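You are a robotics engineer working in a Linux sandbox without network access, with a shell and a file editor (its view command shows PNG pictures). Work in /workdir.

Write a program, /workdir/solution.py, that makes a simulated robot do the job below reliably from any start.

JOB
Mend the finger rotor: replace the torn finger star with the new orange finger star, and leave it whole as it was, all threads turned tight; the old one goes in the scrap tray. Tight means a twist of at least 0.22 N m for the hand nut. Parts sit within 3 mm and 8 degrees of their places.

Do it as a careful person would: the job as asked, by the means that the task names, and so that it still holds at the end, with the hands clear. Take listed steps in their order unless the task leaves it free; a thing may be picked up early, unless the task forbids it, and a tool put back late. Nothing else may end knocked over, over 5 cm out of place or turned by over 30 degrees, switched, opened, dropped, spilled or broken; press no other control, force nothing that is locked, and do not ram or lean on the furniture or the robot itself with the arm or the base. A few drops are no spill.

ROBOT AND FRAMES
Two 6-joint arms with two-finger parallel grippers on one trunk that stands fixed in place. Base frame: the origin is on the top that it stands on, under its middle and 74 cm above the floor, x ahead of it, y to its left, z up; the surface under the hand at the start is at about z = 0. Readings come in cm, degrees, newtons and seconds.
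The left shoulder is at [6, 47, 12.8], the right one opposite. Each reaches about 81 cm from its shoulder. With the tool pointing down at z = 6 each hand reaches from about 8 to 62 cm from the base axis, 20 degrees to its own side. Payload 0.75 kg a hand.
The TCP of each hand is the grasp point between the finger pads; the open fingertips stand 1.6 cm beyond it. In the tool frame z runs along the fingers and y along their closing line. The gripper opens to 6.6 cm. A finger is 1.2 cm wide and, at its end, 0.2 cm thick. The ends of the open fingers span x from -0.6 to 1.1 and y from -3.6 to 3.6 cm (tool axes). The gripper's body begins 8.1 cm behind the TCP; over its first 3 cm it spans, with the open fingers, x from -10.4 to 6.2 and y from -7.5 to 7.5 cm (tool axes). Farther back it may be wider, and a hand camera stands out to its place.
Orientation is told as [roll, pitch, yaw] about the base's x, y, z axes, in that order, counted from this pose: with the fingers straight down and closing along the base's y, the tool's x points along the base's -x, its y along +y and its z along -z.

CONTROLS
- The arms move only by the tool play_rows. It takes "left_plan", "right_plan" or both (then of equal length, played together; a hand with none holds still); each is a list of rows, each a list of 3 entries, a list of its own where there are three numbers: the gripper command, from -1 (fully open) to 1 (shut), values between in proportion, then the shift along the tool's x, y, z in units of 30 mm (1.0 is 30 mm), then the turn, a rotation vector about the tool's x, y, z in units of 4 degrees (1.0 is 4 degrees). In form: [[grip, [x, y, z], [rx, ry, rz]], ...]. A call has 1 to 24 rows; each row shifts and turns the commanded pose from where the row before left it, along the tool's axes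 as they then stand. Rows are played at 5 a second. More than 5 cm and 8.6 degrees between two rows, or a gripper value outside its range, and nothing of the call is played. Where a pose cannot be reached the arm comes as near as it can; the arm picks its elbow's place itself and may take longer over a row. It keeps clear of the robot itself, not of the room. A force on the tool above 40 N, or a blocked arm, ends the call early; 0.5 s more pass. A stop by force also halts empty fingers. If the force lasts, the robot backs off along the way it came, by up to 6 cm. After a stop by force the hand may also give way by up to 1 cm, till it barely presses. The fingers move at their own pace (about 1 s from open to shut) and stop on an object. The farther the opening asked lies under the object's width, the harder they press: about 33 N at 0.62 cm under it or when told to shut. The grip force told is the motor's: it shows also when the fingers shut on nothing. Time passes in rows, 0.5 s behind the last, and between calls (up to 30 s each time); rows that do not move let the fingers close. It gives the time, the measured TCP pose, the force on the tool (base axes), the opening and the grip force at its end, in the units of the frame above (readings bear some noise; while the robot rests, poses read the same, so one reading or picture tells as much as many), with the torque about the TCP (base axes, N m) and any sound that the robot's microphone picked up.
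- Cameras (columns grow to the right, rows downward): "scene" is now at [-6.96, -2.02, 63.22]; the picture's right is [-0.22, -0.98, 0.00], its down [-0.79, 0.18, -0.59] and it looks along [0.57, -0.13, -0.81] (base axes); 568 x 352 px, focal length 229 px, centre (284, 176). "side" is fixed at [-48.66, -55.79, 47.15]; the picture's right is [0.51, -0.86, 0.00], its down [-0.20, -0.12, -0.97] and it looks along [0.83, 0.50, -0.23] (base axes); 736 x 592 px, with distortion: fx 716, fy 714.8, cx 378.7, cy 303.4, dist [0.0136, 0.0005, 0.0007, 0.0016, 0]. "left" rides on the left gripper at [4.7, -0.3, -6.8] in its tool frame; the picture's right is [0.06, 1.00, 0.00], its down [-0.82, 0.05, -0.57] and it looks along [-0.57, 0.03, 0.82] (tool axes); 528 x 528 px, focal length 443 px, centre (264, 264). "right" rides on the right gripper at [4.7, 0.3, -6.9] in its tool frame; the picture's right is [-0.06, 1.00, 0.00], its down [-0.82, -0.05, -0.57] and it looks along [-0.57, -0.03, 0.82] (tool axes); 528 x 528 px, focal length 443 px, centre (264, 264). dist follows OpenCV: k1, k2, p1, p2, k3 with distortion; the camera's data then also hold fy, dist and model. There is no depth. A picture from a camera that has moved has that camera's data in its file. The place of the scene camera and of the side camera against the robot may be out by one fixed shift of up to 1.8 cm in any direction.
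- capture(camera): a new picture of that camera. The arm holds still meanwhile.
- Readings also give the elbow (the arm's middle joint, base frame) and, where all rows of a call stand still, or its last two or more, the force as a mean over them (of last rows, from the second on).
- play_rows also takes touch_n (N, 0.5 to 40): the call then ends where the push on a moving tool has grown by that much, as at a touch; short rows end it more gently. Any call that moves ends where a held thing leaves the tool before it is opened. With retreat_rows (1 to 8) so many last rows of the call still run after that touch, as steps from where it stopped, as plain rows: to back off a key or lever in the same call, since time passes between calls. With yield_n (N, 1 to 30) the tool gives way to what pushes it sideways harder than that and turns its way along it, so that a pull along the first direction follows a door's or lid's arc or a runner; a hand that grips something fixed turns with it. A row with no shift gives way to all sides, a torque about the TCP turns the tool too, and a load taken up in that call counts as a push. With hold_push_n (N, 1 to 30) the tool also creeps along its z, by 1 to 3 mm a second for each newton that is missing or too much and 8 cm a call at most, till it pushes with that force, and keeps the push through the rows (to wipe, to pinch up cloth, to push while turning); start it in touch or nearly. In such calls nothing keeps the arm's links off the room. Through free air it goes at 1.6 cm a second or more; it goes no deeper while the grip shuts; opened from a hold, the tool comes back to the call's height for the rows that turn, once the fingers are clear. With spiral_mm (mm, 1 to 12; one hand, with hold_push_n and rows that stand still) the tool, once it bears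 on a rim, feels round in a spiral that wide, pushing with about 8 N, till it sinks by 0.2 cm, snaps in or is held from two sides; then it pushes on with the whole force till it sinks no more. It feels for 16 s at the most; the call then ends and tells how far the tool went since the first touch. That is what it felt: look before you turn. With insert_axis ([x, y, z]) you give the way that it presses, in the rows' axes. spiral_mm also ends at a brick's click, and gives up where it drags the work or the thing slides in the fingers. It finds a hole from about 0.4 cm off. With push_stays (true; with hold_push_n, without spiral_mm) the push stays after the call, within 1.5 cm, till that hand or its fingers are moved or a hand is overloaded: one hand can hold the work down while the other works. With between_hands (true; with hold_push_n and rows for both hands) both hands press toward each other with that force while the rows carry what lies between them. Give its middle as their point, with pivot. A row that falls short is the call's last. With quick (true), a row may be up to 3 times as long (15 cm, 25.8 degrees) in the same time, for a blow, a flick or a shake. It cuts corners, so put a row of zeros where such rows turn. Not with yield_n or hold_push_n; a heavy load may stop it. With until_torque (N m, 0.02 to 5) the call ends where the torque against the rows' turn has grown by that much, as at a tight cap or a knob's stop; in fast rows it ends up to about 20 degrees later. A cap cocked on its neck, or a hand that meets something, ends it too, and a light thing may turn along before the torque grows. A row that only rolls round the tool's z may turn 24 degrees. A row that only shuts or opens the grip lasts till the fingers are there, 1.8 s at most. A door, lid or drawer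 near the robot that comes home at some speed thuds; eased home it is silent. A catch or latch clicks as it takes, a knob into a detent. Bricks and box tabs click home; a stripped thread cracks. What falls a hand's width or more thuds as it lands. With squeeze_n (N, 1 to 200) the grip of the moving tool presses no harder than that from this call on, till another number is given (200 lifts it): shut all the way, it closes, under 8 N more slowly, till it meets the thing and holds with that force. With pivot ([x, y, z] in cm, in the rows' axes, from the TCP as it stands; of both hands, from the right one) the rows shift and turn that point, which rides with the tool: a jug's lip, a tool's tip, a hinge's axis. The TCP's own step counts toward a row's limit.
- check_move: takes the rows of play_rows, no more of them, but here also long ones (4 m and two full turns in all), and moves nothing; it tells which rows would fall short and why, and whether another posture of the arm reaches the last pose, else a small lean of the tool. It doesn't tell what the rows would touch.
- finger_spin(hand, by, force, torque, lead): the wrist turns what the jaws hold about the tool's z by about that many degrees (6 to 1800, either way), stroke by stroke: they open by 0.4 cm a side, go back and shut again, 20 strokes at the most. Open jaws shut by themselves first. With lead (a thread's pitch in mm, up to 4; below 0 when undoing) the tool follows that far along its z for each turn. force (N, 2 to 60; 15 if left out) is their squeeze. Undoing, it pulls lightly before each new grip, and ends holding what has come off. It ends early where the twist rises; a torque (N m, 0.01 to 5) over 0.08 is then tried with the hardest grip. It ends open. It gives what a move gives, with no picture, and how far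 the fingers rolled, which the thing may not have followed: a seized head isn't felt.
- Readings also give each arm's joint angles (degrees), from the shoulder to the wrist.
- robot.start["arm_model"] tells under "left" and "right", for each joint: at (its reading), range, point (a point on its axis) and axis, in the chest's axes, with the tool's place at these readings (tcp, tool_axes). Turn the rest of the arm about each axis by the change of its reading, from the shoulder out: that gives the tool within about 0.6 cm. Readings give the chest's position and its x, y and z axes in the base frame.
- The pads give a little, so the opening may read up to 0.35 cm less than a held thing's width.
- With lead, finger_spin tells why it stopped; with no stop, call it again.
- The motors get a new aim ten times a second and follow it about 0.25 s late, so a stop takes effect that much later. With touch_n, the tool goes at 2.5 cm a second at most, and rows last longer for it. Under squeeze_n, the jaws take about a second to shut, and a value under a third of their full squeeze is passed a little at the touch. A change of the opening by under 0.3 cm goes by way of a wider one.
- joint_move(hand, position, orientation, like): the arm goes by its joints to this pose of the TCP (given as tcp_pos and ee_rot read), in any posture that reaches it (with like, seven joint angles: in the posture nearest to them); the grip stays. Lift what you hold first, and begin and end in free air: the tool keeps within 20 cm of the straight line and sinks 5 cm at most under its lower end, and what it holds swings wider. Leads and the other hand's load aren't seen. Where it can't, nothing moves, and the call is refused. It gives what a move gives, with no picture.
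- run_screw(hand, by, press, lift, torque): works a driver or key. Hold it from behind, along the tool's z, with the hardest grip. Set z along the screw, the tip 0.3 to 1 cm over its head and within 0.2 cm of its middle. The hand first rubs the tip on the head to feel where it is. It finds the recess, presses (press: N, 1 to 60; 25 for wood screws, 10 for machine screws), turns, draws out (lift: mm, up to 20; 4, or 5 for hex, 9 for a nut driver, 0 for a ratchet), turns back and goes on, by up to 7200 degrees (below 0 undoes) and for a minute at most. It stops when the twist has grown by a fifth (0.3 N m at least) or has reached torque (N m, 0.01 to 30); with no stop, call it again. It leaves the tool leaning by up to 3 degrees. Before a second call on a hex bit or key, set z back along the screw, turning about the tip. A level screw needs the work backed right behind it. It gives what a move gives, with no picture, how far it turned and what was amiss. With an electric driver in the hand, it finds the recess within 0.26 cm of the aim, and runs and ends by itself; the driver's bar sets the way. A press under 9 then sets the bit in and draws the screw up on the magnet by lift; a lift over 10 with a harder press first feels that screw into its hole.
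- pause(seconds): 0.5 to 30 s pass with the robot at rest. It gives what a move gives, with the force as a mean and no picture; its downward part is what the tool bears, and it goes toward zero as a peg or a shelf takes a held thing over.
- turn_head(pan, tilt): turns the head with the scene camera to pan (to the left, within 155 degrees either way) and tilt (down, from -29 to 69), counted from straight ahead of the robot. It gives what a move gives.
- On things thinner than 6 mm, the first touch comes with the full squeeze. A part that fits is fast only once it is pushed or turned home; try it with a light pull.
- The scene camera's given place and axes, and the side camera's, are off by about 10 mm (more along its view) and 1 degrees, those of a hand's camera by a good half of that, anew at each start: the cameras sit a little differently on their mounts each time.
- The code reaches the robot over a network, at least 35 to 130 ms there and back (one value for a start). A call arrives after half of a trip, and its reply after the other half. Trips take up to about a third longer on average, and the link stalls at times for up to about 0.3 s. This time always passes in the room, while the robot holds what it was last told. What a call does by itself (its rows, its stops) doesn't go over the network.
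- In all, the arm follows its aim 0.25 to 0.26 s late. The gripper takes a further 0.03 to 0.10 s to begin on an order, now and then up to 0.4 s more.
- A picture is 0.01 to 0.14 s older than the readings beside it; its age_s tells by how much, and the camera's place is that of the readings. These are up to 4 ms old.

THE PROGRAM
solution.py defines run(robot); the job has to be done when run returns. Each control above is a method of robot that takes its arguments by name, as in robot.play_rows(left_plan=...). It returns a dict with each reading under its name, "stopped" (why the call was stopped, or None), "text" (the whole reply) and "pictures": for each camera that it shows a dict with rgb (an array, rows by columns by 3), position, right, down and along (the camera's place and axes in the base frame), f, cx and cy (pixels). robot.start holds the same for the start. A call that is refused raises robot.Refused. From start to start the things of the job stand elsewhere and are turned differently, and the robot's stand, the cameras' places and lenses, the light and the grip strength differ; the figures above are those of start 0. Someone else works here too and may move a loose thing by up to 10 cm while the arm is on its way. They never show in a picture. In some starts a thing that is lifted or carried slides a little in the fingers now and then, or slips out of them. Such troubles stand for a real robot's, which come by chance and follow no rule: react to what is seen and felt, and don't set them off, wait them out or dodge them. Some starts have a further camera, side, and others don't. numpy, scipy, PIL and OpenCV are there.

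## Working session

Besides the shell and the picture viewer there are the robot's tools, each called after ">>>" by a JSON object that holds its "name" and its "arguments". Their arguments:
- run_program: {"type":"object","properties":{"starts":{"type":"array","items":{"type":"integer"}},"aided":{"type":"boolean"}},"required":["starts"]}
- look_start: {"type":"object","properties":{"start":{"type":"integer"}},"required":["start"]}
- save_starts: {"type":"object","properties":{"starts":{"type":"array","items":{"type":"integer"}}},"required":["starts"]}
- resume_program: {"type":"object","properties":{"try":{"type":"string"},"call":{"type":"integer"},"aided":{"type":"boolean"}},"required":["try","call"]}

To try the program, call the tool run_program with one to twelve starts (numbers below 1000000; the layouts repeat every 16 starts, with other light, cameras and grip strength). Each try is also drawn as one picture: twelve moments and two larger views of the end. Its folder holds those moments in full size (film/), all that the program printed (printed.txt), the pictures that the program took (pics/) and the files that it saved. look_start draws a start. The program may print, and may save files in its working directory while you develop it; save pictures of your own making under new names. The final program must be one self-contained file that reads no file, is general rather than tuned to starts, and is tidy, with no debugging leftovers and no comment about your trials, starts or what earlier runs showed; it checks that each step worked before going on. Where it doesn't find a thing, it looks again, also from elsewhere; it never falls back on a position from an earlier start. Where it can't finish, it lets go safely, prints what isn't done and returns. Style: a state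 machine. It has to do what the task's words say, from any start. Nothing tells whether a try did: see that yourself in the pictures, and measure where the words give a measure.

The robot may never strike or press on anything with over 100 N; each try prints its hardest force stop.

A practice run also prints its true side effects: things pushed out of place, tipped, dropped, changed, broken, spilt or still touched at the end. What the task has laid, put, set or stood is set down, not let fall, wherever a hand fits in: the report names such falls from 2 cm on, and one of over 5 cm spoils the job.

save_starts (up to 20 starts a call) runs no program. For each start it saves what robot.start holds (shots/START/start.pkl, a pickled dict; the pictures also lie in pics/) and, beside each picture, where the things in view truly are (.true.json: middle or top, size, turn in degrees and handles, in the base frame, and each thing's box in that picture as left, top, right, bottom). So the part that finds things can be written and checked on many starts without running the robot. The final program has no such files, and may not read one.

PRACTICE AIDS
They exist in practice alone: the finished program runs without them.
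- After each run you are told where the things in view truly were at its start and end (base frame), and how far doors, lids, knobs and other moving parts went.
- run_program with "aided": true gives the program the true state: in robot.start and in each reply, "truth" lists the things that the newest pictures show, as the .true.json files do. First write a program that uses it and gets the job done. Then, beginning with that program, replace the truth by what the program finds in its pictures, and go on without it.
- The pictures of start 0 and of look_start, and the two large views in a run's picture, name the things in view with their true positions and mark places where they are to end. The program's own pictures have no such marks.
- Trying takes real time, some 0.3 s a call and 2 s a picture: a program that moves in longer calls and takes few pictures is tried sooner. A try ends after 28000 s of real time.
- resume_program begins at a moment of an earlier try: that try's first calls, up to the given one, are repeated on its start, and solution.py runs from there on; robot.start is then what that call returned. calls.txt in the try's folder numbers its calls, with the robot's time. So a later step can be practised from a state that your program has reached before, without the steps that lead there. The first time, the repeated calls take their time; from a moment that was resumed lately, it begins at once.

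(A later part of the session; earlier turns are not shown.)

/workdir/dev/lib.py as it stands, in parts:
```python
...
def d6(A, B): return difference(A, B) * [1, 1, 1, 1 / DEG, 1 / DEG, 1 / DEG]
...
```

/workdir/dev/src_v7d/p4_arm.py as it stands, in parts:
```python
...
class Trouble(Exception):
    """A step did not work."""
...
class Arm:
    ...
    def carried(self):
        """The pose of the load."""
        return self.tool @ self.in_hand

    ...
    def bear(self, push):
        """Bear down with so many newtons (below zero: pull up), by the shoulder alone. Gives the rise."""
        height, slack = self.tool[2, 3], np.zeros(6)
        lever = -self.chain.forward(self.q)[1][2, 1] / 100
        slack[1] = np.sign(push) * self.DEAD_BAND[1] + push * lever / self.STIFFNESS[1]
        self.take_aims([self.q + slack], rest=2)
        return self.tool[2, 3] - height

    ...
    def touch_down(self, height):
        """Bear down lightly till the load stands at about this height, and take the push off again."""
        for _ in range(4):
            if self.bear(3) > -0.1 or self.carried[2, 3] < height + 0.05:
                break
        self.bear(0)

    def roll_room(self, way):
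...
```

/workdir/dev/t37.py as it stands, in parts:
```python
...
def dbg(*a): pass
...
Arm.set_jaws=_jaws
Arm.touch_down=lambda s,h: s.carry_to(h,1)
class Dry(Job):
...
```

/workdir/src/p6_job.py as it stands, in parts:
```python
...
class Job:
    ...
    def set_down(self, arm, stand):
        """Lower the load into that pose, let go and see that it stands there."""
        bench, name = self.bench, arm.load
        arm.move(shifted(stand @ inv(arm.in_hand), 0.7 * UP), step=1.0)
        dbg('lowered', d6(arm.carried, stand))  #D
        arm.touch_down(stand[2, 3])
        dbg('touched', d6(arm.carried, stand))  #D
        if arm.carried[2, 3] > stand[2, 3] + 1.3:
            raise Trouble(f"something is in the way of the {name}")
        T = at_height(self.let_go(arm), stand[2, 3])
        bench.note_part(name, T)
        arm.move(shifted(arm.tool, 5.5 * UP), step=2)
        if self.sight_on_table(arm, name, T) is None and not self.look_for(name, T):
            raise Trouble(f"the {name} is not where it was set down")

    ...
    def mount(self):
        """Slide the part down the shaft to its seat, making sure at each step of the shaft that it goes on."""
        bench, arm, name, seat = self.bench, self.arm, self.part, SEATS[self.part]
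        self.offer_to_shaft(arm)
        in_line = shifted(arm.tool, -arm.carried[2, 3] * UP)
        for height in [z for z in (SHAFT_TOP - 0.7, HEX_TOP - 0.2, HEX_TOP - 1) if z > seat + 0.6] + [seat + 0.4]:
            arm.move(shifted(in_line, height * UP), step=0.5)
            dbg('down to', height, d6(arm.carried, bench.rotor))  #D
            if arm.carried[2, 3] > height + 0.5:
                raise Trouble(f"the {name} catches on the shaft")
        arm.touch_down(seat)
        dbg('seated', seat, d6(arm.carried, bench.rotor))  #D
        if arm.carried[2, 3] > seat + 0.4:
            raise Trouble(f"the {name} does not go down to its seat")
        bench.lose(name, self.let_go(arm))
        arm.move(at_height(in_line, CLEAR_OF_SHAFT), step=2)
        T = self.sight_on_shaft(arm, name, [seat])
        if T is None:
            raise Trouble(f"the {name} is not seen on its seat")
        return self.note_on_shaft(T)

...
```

```bash
cd /workdir && awk '$2>335 && $2<530 {printf "%s:%s%s ", $1,$2,substr($4,1,1)}' runs/028_start115/calls.txt; echo; python3 - <<'E'
import glob,json
for f in sorted(glob.glob('/workdir/runs/028_start115/pics/*_left.json')):
    d=json.load(open(f))
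    k=int(f.split('/')[-1][:3])
    if 255<k<470: print(k,[round(v,1) for v in d['position']],end='; ')
print(d.keys())
E
```

```text
213:335.2p 214:336.6p 215:336.6c 216:341.1p 217:341.9p 218:347.3p 219:347.4c 220:349.3p 221:349.4c 222:351.2p 223:352.2p 224:353.2p 225:354.2p 226:355.2p 227:356.2p 228:357.2p 229:358.2p 230:359.4p 231:361.0p 232:361.0c 233:362.8p 234:368.5p 235:369.6t 236:369.7c 237:370.6c 238:374.7p 239:375.9p 240:375.9c 241:377.2p 242:378.2p 243:379.6p 244:381.2p 245:382.4p 246:385.6p 247:388.2p 248:388.3c 249:390.0p 250:393.7p 251:393.8c 252:395.4p 253:396.6p 254:397.8p 255:399.0p 256:400.0p 257:401.4p 258:401.5c 259:402.9p 260:403.9p 261:404.0c 262:405.8p 263:405.9c 264:407.8p 265:409.0p 266:410.6p 267:410.7c 268:414.1p 269:415.1p 270:415.2c 271:416.5p 272:417.6p 273:418.6p 274:419.9p 275:421.3p 276:422.6p 277:425.6p 278:426.8p 279:428.0p 280:429.2p 281:430.2p 282:432.2p 283:432.3c 284:434.0p 285:436.7p 286:436.8c 287:438.3p 288:438.4c 289:439.9p 290:441.1p 291:442.7p 292:442.8c 293:445.9p 294:446.9p 295:447.0c 296:448.3p 297:449.2p 298:450.6p 299:452.1p 300:453.3p 301:455.5p 302:456.6p 303:457.8p 304:459.0p 305:460.8p 306:460.9c 307:462.4p 308:465.4p 309:465.5c 310:467.3p 311:467.4c 312:469.1p 313:470.3p 314:471.9p 315:472.0c 316:475.7p 317:476.7p 318:476.8c 319:478.1p 320:479.1p 321:480.5p 322:481.9p 323:483.1p 324:484.7p 325:484.8c 326:485.9p 327:486.9p 328:486.9c 329:488.3p 330:489.2p 331:490.2p 332:491.2p 333:492.6p 334:494.0p 335:495.3p 336:497.1p 337:497.1c 338:501.1p 339:501.2c 340:502.9p 341:504.1p 342:505.3p 343:506.5p 344:507.5p 345:508.9p 346:508.9c 347:510.3p 348:511.3p 349:511.4c 350:513.2p 351:513.3c 352:515.1p 353:516.1p 354:517.0p 355:518.2p 356:519.8p 357:519.9c 358:523.6p 359:524.9p 360:525.0c 361:526.4p 362:527.3p 363:528.4p 364:529.8p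 
258 [12.1, -6.9, 12.0]; 269 [12.3, -6.8, 12.9]; 275 [25.7, 46.6, 34.5]; 278 [20.1, 3.6, 31.1]; 286 [20.5, 3.9, 30.2]; 290 [44.4, 22.5, 13.9]; 297 [44.6, 22.5, 15.3]; 300 [44.7, 22.4, 15.4]; 302 [44.8, 22.5, 12.1]; 307 [44.8, 22.4, 13.2]; 310 [20.2, 3.4, 30.6]; 323 [20.4, 3.4, 31.1]; 327 [12.3, 28.7, 14.3]; 329 [12.0, 28.9, 11.2]; 333 [12.0, 28.9, 12.9]; 336 [20.4, 3.3, 29.5]; 348 [20.1, 3.5, 30.9]; 351 [28.8, 32.8, 15.0]; 353 [28.8, 32.8, 12.0]; 357 [28.7, 32.9, 13.7]; 360 [20.3, 3.2, 30.5]; 368 [20.2, 3.6, 30.9]; 371 [20.4, 3.2, 30.5]; 380 [20.3, 3.4, 30.9]; 382 [28.8, 32.6, 13.3]; 390 [29.0, 32.8, 15.2]; 393 [28.8, 32.8, 15.0]; 395 [28.6, 32.9, 12.1]; 401 [28.7, 32.9, 13.7]; 404 [20.4, 3.2, 30.3]; 417 [20.4, 3.1, 31.1]; 421 [33.2, 18.8, 13.8]; 423 [34.0, 19.6, 11.2]; 428 [34.2, 19.6, 12.5]; 432 [20.4, 3.4, 29.5]; 444 [20.2, 3.5, 30.9]; 447 [21.3, 21.0, 14.7]; 449 [21.2, 21.1, 11.6]; 453 [21.1, 21.1, 13.1]; 456 [21.2, -4.8, 29.9]; dict_keys(['position', 'right', 'down', 'along', 'f', 'cx', 'cy', 'age_s'])
```

```bash
cd /workdir && python3 - <<'E'
p='src/p6_job.py'; s=open(p).read()
s=s.replace('''            dbg('down to', height, d6(arm.carried, bench.rotor))  #D
            if arm.carried[2, 3] > height + 0.5:
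                raise Trouble(f"the {name} catches on the shaft")
        arm.touch_down(seat)
        dbg('seated', seat, d6(arm.carried, bench.rotor))  #D
        if arm.carried[2, 3] > seat + 0.4:
            raise Trouble(f"the {name} does not go down to its seat")
''','''            dbg('down to', height, d6(arm.carried, bench.rotor))  #D
            if arm.carried[2, 3] > height + 0.5 and arm.touch_down(height + 0.3) > 0.2:
                raise Trouble(f"the {name} catches on the shaft")
        if arm.touch_down(seat) > 0.4:
            raise Trouble(f"the {name} does not go down to its seat")
        dbg('seated', seat, d6(arm.carried, bench.rotor))  #D
''')
s=s.replace('''        arm.touch_down(stand[2, 3])
        dbg('touched', d6(arm.carried, stand))  #D
        if arm.carried[2, 3] > stand[2, 3] + 1.3:
            raise Trouble(f"something is in the way of the {name}")
''','''        if arm.touch_down(stand[2, 3]) > 1.3:
            raise Trouble(f"something is in the way of the {name}")
        dbg('touched', d6(arm.carried, stand))  #D
''')
open(p,'w').write(s)
p='src/p4_arm.py'; s=open(p).read()
s=s.replace('''        """Bear down lightly till the load stands at about this height, and take the push off again."""
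        for _ in range(4):
            if self.bear(3) > -0.1 or self.carried[2, 3] < height + 0.05:
                break
        self.bear(0)
''','''        """Bear down lightly till the load is at this height or stands, and ease off. Gives how far over it it is."""
        for _ in range(4):
            if self.bear(3) > -0.1 or self.carried[2, 3] < height + 0.05:
                break
        self.bear(0)
        return self.carried[2, 3] - height
''')
s=s.replace('''"""Bear down lightly till the load is at this height or stands, and ease off. Gives how far over it it is."""''','''"""Bear down lightly till the load stands or is at this height, and ease off. Gives how much higher it is."""''')
open(p,'w').write(s)
E
sed -i 's/^Arm.touch_down=lambda s,h: s.carry_to(h,1)/Arm.touch_down=lambda s,h: s.carry_to(h,1) or 0/' dev/t11.py dev/t37.py
dev/final.sh; python3 dev/lint.py; OMP_NUM_THREADS=1 python3 dev/t11.py 0 3 | cut -c1-200; cp solution.py dev/final_v8.py; cp -r src dev/src_v8; diff dev/final_v7.py dev/final_v8.py
```

```text
1990 solution.py
unused top []
unused local edges {'eye'}
0 new at 33,-9 | tor l>12,-10 | get tor [2.8, 2.4] | tor r>30,-35 | get new [-4.3, 2.7] | new r>12,-10 | get new [2.7, 2.6] | OK 7.1
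3 new at 35,-7 | tor l>10,10 | get tor [1.6, 1.3] | tor r>29,-40 | get new [-inf, -0.3] | new r>41,0 | get new [0.2, 0.3] | new l>45,31 | get new [3.0, -inf] | OK 15.2
948c948
<         """Bear down lightly till the load stands at about this height, and take the push off again."""
---
>         """Bear down lightly till the load stands or is at this height, and ease off. Gives how much higher it is."""
952a953
>         return self.carried[2, 3] - height
1680,1681c1681
<         arm.touch_down(stand[2, 3])
<         if arm.carried[2, 3] > stand[2, 3] + 1.3:
---
>         if arm.touch_down(stand[2, 3]) > 1.3:
1882c1882
<             if arm.carried[2, 3] > height + 0.5:
---
>             if arm.carried[2, 3] > height + 0.5 and arm.touch_down(height + 0.3) > 0.2:
1884,1885c1884
<         arm.touch_down(seat)
<         if arm.carried[2, 3] > seat + 0.4:
---
>         if arm.touch_down(seat) > 0.4:
```

>>> {"name": "run_program", "arguments": {"starts": [124,125,126,127,128,129,130,131,132,133,134,147]}}

```text
start 124: the program ran to its end; ended at 614 s after 395 calls; force stops 0; side effects: none; picture: runs/030_start124/film.png
truly, at the start (base frame, cm): orange finger star middle [23.5, 5.0, 4.2], turned -90.0 degrees; spacer middle [23.5, 5.0, 6.2], turned -90.0 degrees; green finger star middle [23.5, 5.0, 8.2], turned -90.0 degrees; spacer middle [23.5, 5.0, 10.2], turned -90.0 degrees; orange finger star middle [35.6, -7.5, 1.2], turned -180.0 degrees; spacer middle [23.5, 5.0, 14.2], turned -90.0 degrees; green finger star middle [23.5, 5.0, 16.2], turned -90.0 degrees; pressure ring middle [23.5, 5.0, 17.9], turned -90.0 degrees; hand nut middle [23.5, 5.0, 19.5], turned -90.0 degrees; torn finger star middle [23.5, 5.0, 12.2], turned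 -90.0 degrees; rotor scrap top [29.0, -35.0, 0.4], turned -90.0 degrees; scrap tray middle [29.0, -35.0, 1.8], turned -90.0 degrees; leaflet middle [55.1, -22.3, 13.3], turned -91.0 degrees
truly, at the end (base frame, cm): orange finger star middle [23.5, 5.0, 4.2], turned -90.0 degrees; spacer middle [23.5, 5.0, 6.2], turned -90.0 degrees; green finger star middle [23.5, 5.0, 8.2], turned -90.0 degrees; spacer middle [23.5, 5.0, 10.2], turned -90.0 degrees; orange finger star middle [23.5, 5.0, 12.2], turned 150.0 degrees; spacer middle [23.5, 5.0, 14.2], turned -90.0 degrees; green finger star middle [23.5, 5.0, 16.2], turned -89.0 degrees; pressure ring middle [23.6, 5.0, 17.9], turned -88.0 degrees; hand nut middle [23.5, 5.0, 19.5], turned -11.0 degrees; torn finger star middle [29.3, -35.3, 1.6], turned -135.0 degrees; rotor scrap top [29.0, -35.0, 0.4], turned -90.0 degrees; filter screen middle [44.5, -55.0, 2.9], turned -98.0 degrees; scrap tray middle [29.0, -35.0, 1.8], turned -90.0 degrees; leaflet middle [55.1, -22.3, 13.3], turned -91.0 degrees; grease box middle [65.0, 49.0, 3.5], turned -84.0 degrees
The rotor is mended, its nut is tight and the torn star lies in the scrap tray.

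start 125: the program ran to its end; ended at 584 s after 387 calls; force stops 0; side effects: none; picture: runs/030_start125/film.png
truly, at the start (base frame, cm): orange finger star middle [23.5, 5.0, 4.2], turned -90.0 degrees; spacer middle [23.5, 5.0, 6.2], turned -90.0 degrees; green finger star middle [23.5, 5.0, 8.2], turned -90.0 degrees; spacer middle [23.5, 5.0, 10.2], turned -90.0 degrees; orange finger star middle [31.7, -14.7, 1.2], turned 14.0 degrees; spacer middle [23.5, 5.0, 14.2], turned -90.0 degrees; green finger star middle [23.5, 5.0, 16.2], turned -90.0 degrees; pressure ring middle [23.5, 5.0, 17.9], turned -90.0 degrees; hand nut middle [23.5, 5.0, 19.5], turned -90.0 degrees; torn finger star middle [23.5, 5.0, 12.2], turned -90.0 degrees; rotor scrap top [29.0, -35.0, 0.4], turned -90.0 degrees; scrap tray middle [29.0, -35.0, 1.8], turned -90.0 degrees; leaflet middle [60.1, -26.3, 13.3], turned -91.0 degrees
truly, at the end (base frame, cm): orange finger star middle [23.5, 5.0, 4.2], turned -90.0 degrees; spacer middle [23.5, 5.0, 6.2], turned -90.0 degrees; green finger star middle [23.5, 5.0, 8.2], turned -90.0 degrees; spacer middle [23.5, 5.0, 10.2], turned -90.0 degrees; orange finger star middle [23.5, 5.0, 12.2], turned 90.0 degrees; spacer middle [23.5, 5.1, 14.2], turned -86.0 degrees; green finger star middle [23.5, 5.0, 16.2], turned -89.0 degrees; pressure ring middle [23.5, 5.0, 17.9], turned -125.0 degrees; hand nut middle [23.5, 5.0, 19.5], turned -12.0 degrees; torn finger star middle [29.4, -35.3, 1.6], turned 150.0 degrees; rotor scrap top [29.0, -35.0, 0.4], turned -90.0 degrees; filter screen middle [44.5, -55.0, 2.9], turned -98.0 degrees; scrap tray middle [29.0, -35.0, 1.8], turned -90.0 degrees; leaflet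 middle [60.1, -26.3, 13.3], turned -91.0 degrees; grease box middle [65.0, 49.0, 3.5], turned -84.0 degrees
The rotor is mended, its nut is tight and the torn star lies in the scrap tray.

start 126: the program ran to its end; ended at 658 s after 423 calls; force stops 0; side effects: none; picture: runs/030_start126/film.png
truly, at the start (base frame, cm): orange finger star middle [23.5, 5.0, 4.2], turned -90.0 degrees; spacer middle [23.5, 5.0, 6.2], turned -90.0 degrees; green finger star middle [23.5, 5.0, 8.2], turned -90.0 degrees; spacer middle [23.5, 5.0, 10.2], turned -90.0 degrees; orange finger star middle [16.6, -13.3, 1.2], turned -79.0 degrees; spacer middle [23.5, 5.0, 14.2], turned -90.0 degrees; green finger star middle [23.5, 5.0, 16.2], turned -90.0 degrees; pressure ring middle [23.5, 5.0, 17.9], turned -90.0 degrees; hand nut middle [23.5, 5.0, 19.5], turned -90.0 degrees; torn finger star middle [23.5, 5.0, 12.2], turned -90.0 degrees; rotor scrap top [29.0, -35.0, 0.4], turned -90.0 degrees; scrap tray middle [29.0, -35.0, 1.8], turned -90.0 degrees; leaflet middle [56.1, -29.3, 13.3], turned -82.0 degrees
truly, at the end (base frame, cm): orange finger star middle [23.5, 5.0, 4.2], turned -90.0 degrees; spacer middle [23.5, 5.0, 6.2], turned -90.0 degrees; green finger star middle [23.5, 5.0, 8.2], turned -90.0 degrees; spacer middle [23.5, 5.0, 10.2], turned -90.0 degrees; orange finger star middle [23.5, 5.0, 12.2], turned -30.0 degrees; spacer middle [23.5, 4.9, 14.2], turned -105.0 degrees; green finger star middle [23.5, 5.0, 16.2], turned -30.0 degrees; pressure ring middle [23.5, 5.1, 17.9], turned -155.0 degrees; hand nut middle [23.5, 5.0, 19.5], turned -13.0 degrees; torn finger star middle [28.9, -35.1, 1.6], turned 164.0 degrees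; rotor scrap top [29.0, -35.0, 0.4], turned -90.0 degrees; scrap tray middle [29.0, -35.0, 1.8], turned -90.0 degrees; filter screen middle [44.5, -55.0, 2.9], turned -98.0 degrees; leaflet middle [56.1, -29.3, 13.3], turned -82.0 degrees; grease box middle [65.0, 49.0, 3.5], turned -84.0 degrees
The rotor is mended, its nut is tight and the torn star lies in the scrap tray.

start 127: the program ran to its end; ended at 598 s after 403 calls; force stops 0; side effects: none; picture: runs/030_start127/film.png
truly, at the start (base frame, cm): orange finger star middle [23.5, 5.0, 4.2], turned -90.0 degrees; spacer middle [23.5, 5.0, 6.2], turned -90.0 degrees; green finger star middle [23.5, 5.0, 8.2], turned -90.0 degrees; spacer middle [23.5, 5.0, 10.2], turned -90.0 degrees; orange finger star middle [35.9, -2.5, 1.2], turned 131.0 degrees; spacer middle [23.5, 5.0, 14.2], turned -90.0 degrees; green finger star middle [23.5, 5.0, 16.2], turned -90.0 degrees; pressure ring middle [23.5, 5.0, 17.9], turned -90.0 degrees; hand nut middle [23.5, 5.0, 19.5], turned -90.0 degrees; torn finger star middle [23.5, 5.0, 12.2], turned -90.0 degrees; rotor scrap top [29.0, -35.0, 0.4], turned -90.0 degrees; scrap tray middle [29.0, -35.0, 1.8], turned -90.0 degrees; leaflet middle [59.1, -14.4, 13.3], turned -93.0 degrees
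truly, at the end (base frame, cm): orange finger star middle [23.5, 5.0, 4.2], turned -90.0 degrees; spacer middle [23.5, 5.0, 6.2], turned -90.0 degrees; green finger star middle [23.5, 5.0, 8.2], turned -90.0 degrees; spacer middle [23.5, 5.0, 10.2], turned -90.0 degrees; orange finger star middle [23.5, 5.0, 12.2], turned 150.0 degrees; spacer middle [23.5, 4.9, 14.2], turned 45.0 degrees; green finger star middle [23.5, 5.0, 16.2], turned -90.0 degrees; pressure ring middle [23.4, 4.9, 17.9], turned -129.0 degrees; hand nut middle [23.5, 5.0, 19.5], turned 107.0 degrees; torn finger star middle [29.2, -35.0, 1.6], turned -151.0 degrees; rotor scrap top [29.0, -35.0, 0.4], turned -90.0 degrees; scrap tray middle [29.0, -35.0, 1.8], turned -90.0 degrees; filter screen middle [44.5, -55.0, 2.9], turned -98.0 degrees; grease box middle [65.0, 49.0, 3.5], turned -84.0 degrees
mount: the pressure ring has shifted in the jaws
The rotor is mended, its nut is tight and the torn star lies in the scrap tray.

start 128: the program ran to its end; ended at 600 s after 393 calls; force stops 0; side effects: none; picture: runs/030_start128/film.png
truly, at the start (base frame, cm): orange finger star middle [23.5, 5.0, 4.2], turned -90.0 degrees; spacer middle [23.5, 5.0, 6.2], turned -90.0 degrees; green finger star middle [23.5, 5.0, 8.2], turned -90.0 degrees; spacer middle [23.5, 5.0, 10.2], turned -90.0 degrees; orange finger star middle [32.9, -9.0, 1.2], turned -157.0 degrees; spacer middle [23.5, 5.0, 14.2], turned -90.0 degrees; green finger star middle [23.5, 5.0, 16.2], turned -90.0 degrees; pressure ring middle [23.5, 5.0, 17.9], turned -90.0 degrees; hand nut middle [23.5, 5.0, 19.5], turned -90.0 degrees; torn finger star middle [23.5, 5.0, 12.2], turned -90.0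 degrees; rotor scrap top [29.0, -35.0, 0.4], turned -90.0 degrees; scrap tray middle [29.0, -35.0, 1.8], turned -90.0 degrees
truly, at the end (base frame, cm): orange finger star middle [23.5, 5.0, 4.2], turned -90.0 degrees; spacer middle [23.5, 5.0, 6.2], turned -90.0 degrees; green finger star middle [23.5, 5.0, 8.2], turned -90.0 degrees; spacer middle [23.5, 5.0, 10.2], turned -90.0 degrees; orange finger star middle [23.5, 5.0, 12.2], turned -150.0 degrees; spacer middle [23.5, 5.0, 14.2], turned -45.0 degrees; green finger star middle [23.5, 5.0, 16.2], turned -90.0 degrees; pressure ring middle [23.5, 4.9, 17.9], turned -124.0 degrees; hand nut middle [23.5, 5.0, 19.5], turned -12.0 degrees; torn finger star middle [29.5, -35.5, 1.6], turned -135.0 degrees; rotor scrap top [29.0, -35.0, 0.4], turned -90.0 degrees; scrap tray middle [29.0, -35.0, 1.8], turned -90.0 degrees; filter screen middle [44.5, -55.0, 2.9], turned -98.0 degrees; leaflet middle [60.2, -30.1, 13.3], turned -98.0 degrees; grease box middle [65.0, 49.0, 3.5], turned -84.0 degrees
The rotor is mended, its nut is tight and the torn star lies in the scrap tray.

start 129: the program ran to its end; ended at 669 s after 434 calls; force stops 0; side effects: none; picture: runs/030_start129/film.png
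truly, at the start (base frame, cm): orange finger star middle [23.5, 5.0, 4.2], turned -90.0 degrees; spacer middle [23.5, 5.0, 6.2], turned -90.0 degrees; green finger star middle [23.5, 5.0, 8.2], turned -90.0 degrees; spacer middle [23.5, 5.0, 10.2], turned -90.0 degrees; orange finger star middle [22.6, -9.3, 1.2], turned 58.0 degrees; spacer middle [23.5, 5.0, 14.2], turned -90.0 degrees; green finger star middle [23.5, 5.0, 16.2], turned -90.0 degrees; pressure ring middle [23.5, 5.0, 17.9], turned -90.0 degrees; hand nut middle [23.5, 5.0, 19.5], turned -90.0 degrees; torn finger star middle [23.5, 5.0, 12.2], turned -90.0 degrees; rotor scrap top [29.0, -35.0, 0.4], turned -90.0 degrees; leaflet middle [55.2, -23.3, 13.3], turned -78.0 degrees; scrap tray middle [29.0, -35.0, 1.8], turned -90.0 degrees
truly, at the end (base frame, cm): orange finger star middle [23.5, 5.0, 4.2], turned -90.0 degrees; spacer middle [23.5, 5.0, 6.2], turned -90.0 degrees; green finger star middle [23.5, 5.0, 8.2], turned -90.0 degrees; spacer middle [23.5, 5.0, 10.2], turned -90.0 degrees; orange finger star middle [23.5, 5.0, 12.2], turned 90.0 degrees; spacer middle [23.5, 4.9, 14.2], turned -29.0 degrees; green finger star middle [23.5, 5.0, 16.2], turned -90.0 degrees; pressure ring middle [23.5, 5.0, 17.9], turned -119.0 degrees; hand nut middle [23.5, 5.0, 19.5], turned -12.0 degrees; torn finger star middle [28.5, -35.4, 1.6], turned -105.0 degrees; rotor scrap top [28.9, -35.0, 0.4], turned -90.0 degrees; filter screen middle [44.5, -55.0, 2.9], turned -98.0 degrees; scrap tray middle [28.9, -35.0, 1.8], turned -90.0 degrees; leaflet middle [55.2, -23.3, 13.3], turned -78.0 degrees; grease box middle [65.0, 49.0, 3.5], turned -84.0 degrees
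The rotor is mended, its nut is tight and the torn star lies in the scrap tray.

start 130: the program ran to its end; ended at 700 s after 430 calls; force stops 0; side effects: none; picture: runs/030_start130/film.png
truly, at the start (base frame, cm): orange finger star middle [23.5, 5.0, 4.2], turned -90.0 degrees; spacer middle [23.5, 5.0, 6.2], turned -90.0 degrees; green finger star middle [23.5, 5.0, 8.2], turned -90.0 degrees; spacer middle [23.5, 5.0, 10.2], turned -90.0 degrees; orange finger star middle [23.0, -13.6, 1.2], turned 165.0 degrees; spacer middle [23.5, 5.0, 14.2], turned -90.0 degrees; green finger star middle [23.5, 5.0, 16.2], turned -90.0 degrees; pressure ring middle [23.5, 5.0, 17.9], turned -90.0 degrees; hand nut middle [23.5, 5.0, 19.5], turned -90.0 degrees; torn finger star middle [23.5, 5.0, 12.2], turned -90.0 degrees; rotor scrap top [29.0, -35.0, 0.4], turned -90.0 degrees; leaflet middle [52.8, -22.4, 13.3], turned -89.0 degrees; scrap tray middle [29.0, -35.0, 1.8], turned -90.0 degrees
truly, at the end (base frame, cm): orange finger star middle [23.5, 5.0, 4.2], turned -90.0 degrees; spacer middle [23.5, 5.0, 6.2], turned -90.0 degrees; green finger star middle [23.5, 5.0, 8.2], turned -90.0 degrees; spacer middle [23.5, 5.0, 10.2], turned -90.0 degrees; orange finger star middle [23.5, 5.0, 12.2], turned 150.0 degrees; spacer middle [23.4, 5.0, 14.2], turned -83.0 degrees; green finger star middle [23.5, 5.0, 16.2], turned -90.0 degrees; pressure ring middle [23.6, 4.9, 17.9], turned -157.0 degrees; hand nut middle [23.5, 5.0, 19.5], turned -13.0 degrees; torn finger star middle [29.5, -35.3, 1.6], turned 15.0 degrees; rotor scrap top [29.0, -35.0, 0.4], turned -90.0 degrees; filter screen middle [44.5, -55.0, 2.9], turned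 -98.0 degrees; scrap tray middle [29.0, -35.0, 1.8], turned -90.0 degrees; leaflet middle [52.8, -22.4, 13.3], turned -89.0 degrees; grease box middle [65.0, 49.0, 3.5], turned -84.0 degrees
The rotor is mended, its nut is tight and the torn star lies in the scrap tray.

start 131: the program ran to its end; ended at 640 s after 405 calls; force stops 0; side effects: none; picture: runs/030_start131/film.png
truly, at the start (base frame, cm): orange finger star middle [23.5, 0.0, 4.2], turned -90.0 degrees; spacer middle [23.5, 0.0, 6.2], turned -90.0 degrees; green finger star middle [23.5, 0.0, 8.2], turned -90.0 degrees; spacer middle [23.5, 0.0, 10.2], turned -90.0 degrees; orange finger star middle [34.9, -6.8, 1.2], turned 69.0 degrees; spacer middle [23.5, 0.0, 14.2], turned -90.0 degrees; green finger star middle [23.5, 0.0, 16.2], turned -90.0 degrees; pressure ring middle [23.5, 0.0, 17.9], turned -90.0 degrees; hand nut middle [23.5, 0.0, 19.5], turned -90.0 degrees; torn finger star middle [23.5, 0.0, 12.2], turned -90.0 degrees; rotor scrap top [29.0, -40.0, 0.4], turned -90.0 degrees; scrap tray middle [29.0, -40.0, 1.8], turned -90.0 degrees
truly, at the end (base frame, cm): orange finger star middle [23.5, 0.0, 4.2], turned -90.0 degrees; spacer middle [23.5, 0.0, 6.2], turned -90.0 degrees; green finger star middle [23.5, 0.0, 8.2], turned -90.0 degrees; spacer middle [23.5, 0.0, 10.2], turned -90.0 degrees; orange finger star middle [23.5, 0.0, 12.2], turned 150.0 degrees; spacer middle [23.4, 0.0, 14.2], turned -91.0 degrees; green finger star middle [23.5, 0.0, 16.2], turned -90.0 degrees; pressure ring middle [23.5, -0.1, 17.9], turned -117.0 degrees; hand nut middle [23.5, 0.0, 19.5], turned -12.0 degrees; torn finger star middle [29.2, -40.1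, 1.6], turned 179.0 degrees; rotor scrap top [29.0, -40.0, 0.4], turned -90.0 degrees; scrap tray middle [29.0, -40.0, 1.8], turned -90.0 degrees; filter screen middle [44.5, -60.0, 2.9], turned -98.0 degrees; leaflet middle [63.0, -33.2, 13.3], turned -89.0 degrees; grease box middle [65.0, 44.0, 3.5], turned -84.0 degrees
mount: the left hand has no free way to [23.6  0.2 24.2]
The rotor is mended, its nut is tight and the torn star lies in the scrap tray.

start 132: the program ran to its end; ended at 632 s after 415 calls; force stops 0; side effects: none; picture: runs/030_start132/film.png
truly, at the start (base frame, cm): orange finger star middle [23.5, 5.0, 4.2], turned -90.0 degrees; spacer middle [23.5, 5.0, 6.2], turned -90.0 degrees; green finger star middle [23.5, 5.0, 8.2], turned -90.0 degrees; spacer middle [23.5, 5.0, 10.2], turned -90.0 degrees; orange finger star middle [15.7, -12.2, 1.2], turned 160.0 degrees; spacer middle [23.5, 5.0, 14.2], turned -90.0 degrees; green finger star middle [23.5, 5.0, 16.2], turned -90.0 degrees; pressure ring middle [23.5, 5.0, 17.9], turned -90.0 degrees; hand nut middle [23.5, 5.0, 19.5], turned -90.0 degrees; torn finger star middle [23.5, 5.0, 12.2], turned -90.0 degrees; rotor scrap top [29.0, -35.0, 0.4], turned -90.0 degrees; leaflet middle [54.9, -21.0, 13.3], turned -101.0 degrees; scrap tray middle [29.0, -35.0, 1.8], turned -90.0 degrees
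truly, at the end (base frame, cm): orange finger star middle [23.5, 5.0, 4.2], turned -90.0 degrees; spacer middle [23.5, 5.0, 6.2], turned -90.0 degrees; green finger star middle [23.5, 5.0, 8.2], turned -90.0 degrees; spacer middle [23.5, 5.0, 10.2], turned -90.0 degrees; orange finger star middle [23.5, 5.0, 12.2], turned 149.0 degrees; spacer middle [23.4, 5.1, 14.2], turned -104.0 degrees; green finger star middle [23.5, 5.0, 16.2], turned -90.0 degrees; pressure ring middle [23.6, 4.9, 17.9], turned -100.0 degrees; hand nut middle [23.5, 5.0, 19.5], turned -12.0 degrees; torn finger star middle [29.9, -35.3, 1.6], turned 90.0 degrees; rotor scrap top [29.0, -35.0, 0.4], turned -90.0 degrees; scrap tray middle [29.0, -35.0, 1.8], turned -90.0 degrees; filter screen middle [44.5, -55.0, 2.9], turned -98.0 degrees; leaflet middle [54.9, -21.0, 13.3], turned -101.0 degrees; grease box middle [65.0, 49.0, 3.5], turned -84.0 degrees
The rotor is mended, its nut is tight and the torn star lies in the scrap tray.

start 133: the program ran to its end; ended at 661 s after 426 calls; force stops 0; side effects: none; picture: runs/030_start133/film.png
truly, at the start (base frame, cm): orange finger star middle [23.5, 5.0, 4.2], turned -90.0 degrees; spacer middle [23.5, 5.0, 6.2], turned -90.0 degrees; green finger star middle [23.5, 5.0, 8.2], turned -90.0 degrees; spacer middle [23.5, 5.0, 10.2], turned -90.0 degrees; orange finger star middle [20.9, -10.4, 1.2], turned 76.0 degrees; spacer middle [23.5, 5.0, 14.2], turned -90.0 degrees; green finger star middle [23.5, 5.0, 16.2], turned -90.0 degrees; pressure ring middle [23.5, 5.0, 17.9], turned -90.0 degrees; hand nut middle [23.5, 5.0, 19.5], turned -90.0 degrees; torn finger star middle [23.5, 5.0, 12.2], turned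 -90.0 degrees; rotor scrap top [29.0, -35.0, 0.4], turned -90.0 degrees; scrap tray middle [29.0, -35.0, 1.8], turned -90.0 degrees; leaflet middle [56.8, -22.7, 13.3], turned -75.0 degrees
truly, at the end (base frame, cm): orange finger star middle [23.5, 5.0, 4.2], turned -90.0 degrees; spacer middle [23.5, 5.0, 6.2], turned -90.0 degrees; green finger star middle [23.5, 5.0, 8.2], turned -90.0 degrees; spacer middle [23.5, 5.0, 10.2], turned -90.0 degrees; orange finger star middle [23.5, 5.0, 12.2], turned -150.0 degrees; spacer middle [23.5, 5.0, 14.2], turned -72.0 degrees; green finger star middle [23.5, 5.0, 16.2], turned -30.0 degrees; pressure ring middle [23.6, 5.0, 17.9], turned -57.0 degrees; hand nut middle [23.5, 5.0, 19.5], turned -14.0 degrees; torn finger star middle [28.9, -35.7, 1.6], turned 14.0 degrees; rotor scrap top [29.0, -35.0, 0.4], turned -90.0 degrees; scrap tray middle [29.0, -35.0, 1.8], turned -90.0 degrees; filter screen middle [44.5, -55.0, 2.9], turned -98.0 degrees; leaflet middle [56.8, -22.7, 13.3], turned -75.0 degrees; grease box middle [65.0, 49.0, 3.5], turned -84.0 degrees
The rotor is mended, its nut is tight and the torn star lies in the scrap tray.

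start 134: the program ran to its end; ended at 601 s after 384 calls; force stops 0; side effects: none; picture: runs/030_start134/film.png
truly, at the start (base frame, cm): orange finger star middle [23.5, 5.0, 4.2], turned -90.0 degrees; spacer middle [23.5, 5.0, 6.2], turned -90.0 degrees; green finger star middle [23.5, 5.0, 8.2], turned -90.0 degrees; spacer middle [23.5, 5.0, 10.2], turned -90.0 degrees; orange finger star middle [36.5, -12.2, 1.2], turned -130.0 degrees; spacer middle [23.5, 5.0, 14.2], turned -90.0 degrees; green finger star middle [23.5, 5.0, 16.2], turned -90.0 degrees; pressure ring middle [23.5, 5.0, 17.9], turned -90.0 degrees; hand nut middle [23.5, 5.0, 19.5], turned -90.0 degrees; torn finger star middle [23.5, 5.0, 12.2], turned -90.0 degrees; rotor scrap top [29.0, -35.0, 0.4], turned -90.0 degrees; scrap tray middle [29.0, -35.0, 1.8], turned -90.0 degrees; leaflet middle [59.0, -10.8, 13.3], turned -90.0 degrees
truly, at the end (base frame, cm): orange finger star middle [23.5, 5.0, 4.2], turned -90.0 degrees; spacer middle [23.5, 5.0, 6.2], turned -90.0 degrees; green finger star middle [23.5, 5.0, 8.2], turned -90.0 degrees; spacer middle [23.5, 5.0, 10.2], turned -90.0 degrees; orange finger star middle [23.5, 5.0, 12.2], turned 150.0 degrees; spacer middle [23.5, 5.0, 14.2], turned -105.0 degrees; green finger star middle [23.5, 5.0, 16.2], turned -90.0 degrees; pressure ring middle [23.5, 4.9, 17.9], turned -85.0 degrees; hand nut middle [23.5, 5.0, 19.5], turned -74.0 degrees; torn finger star middle [28.4, -35.5, 1.6], turned -151.0 degrees; rotor scrap top [29.0, -35.0, 0.4], turned -90.0 degrees; scrap tray middle [29.0, -35.0, 1.8], turned -90.0 degrees; filter screen middle [44.5, -55.0, 2.9], turned -98.0 degrees;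 grease box middle [65.0, 49.0, 3.5], turned -84.0 degrees
The rotor is mended, its nut is tight and the torn star lies in the scrap tray.

start 147: the program ran to its end; ended at 659 s after 423 calls; force stops 0; side effects: none; picture: runs/030_start147/film.png
truly, at the start (base frame, cm): orange finger star middle [23.5, 0.0, 4.2], turned -90.0 degrees; spacer middle [23.5, 0.0, 6.2], turned -90.0 degrees; green finger star middle [23.5, 0.0, 8.2], turned -90.0 degrees; spacer middle [23.5, 0.0, 10.2], turned -90.0 degrees; orange finger star middle [34.9, -6.8, 1.2], turned 69.0 degrees; spacer middle [23.5, 0.0, 14.2], turned -90.0 degrees; green finger star middle [23.5, 0.0, 16.2], turned -90.0 degrees; pressure ring middle [23.5, 0.0, 17.9], turned -90.0 degrees; hand nut middle [23.5, 0.0, 19.5], turned -90.0 degrees; torn finger star middle [23.5, 0.0, 12.2], turned -90.0 degrees; rotor scrap top [29.0, -40.0, 0.4], turned -90.0 degrees; scrap tray middle [29.0, -40.0, 1.8], turned -90.0 degrees
truly, at the end (base frame, cm): orange finger star middle [23.5, 0.0, 4.2], turned -90.0 degrees; spacer middle [23.5, 0.0, 6.2], turned -90.0 degrees; green finger star middle [23.5, 0.0, 8.2], turned -90.0 degrees; spacer middle [23.5, 0.0, 10.2], turned -90.0 degrees; orange finger star middle [23.5, 0.0, 12.2], turned 90.0 degrees; spacer middle [23.5, 0.1, 14.2], turned -88.0 degrees; green finger star middle [23.5, 0.0, 16.2], turned -90.0 degrees; pressure ring middle [23.4, 0.0, 17.9], turned -159.0 degrees; hand nut middle [23.5, 0.0, 19.5], turned -13.0 degrees; torn finger star middle [29.4, -40.3, 1.6], turned 0.0 degrees; rotor scrap top [29.0, -40.0, 0.4], turned -90.0 degrees; scrap tray middle [29.0, -40.0, 1.8], turned -90.0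 degrees; filter screen middle [44.5, -60.0, 2.9], turned -98.0 degrees; leaflet middle [63.0, -33.2, 13.3], turned -89.0 degrees; grease box middle [65.0, 44.0, 3.5], turned -84.0 degrees
The rotor is mended, its nut is tight and the torn star lies in the scrap tray.
```

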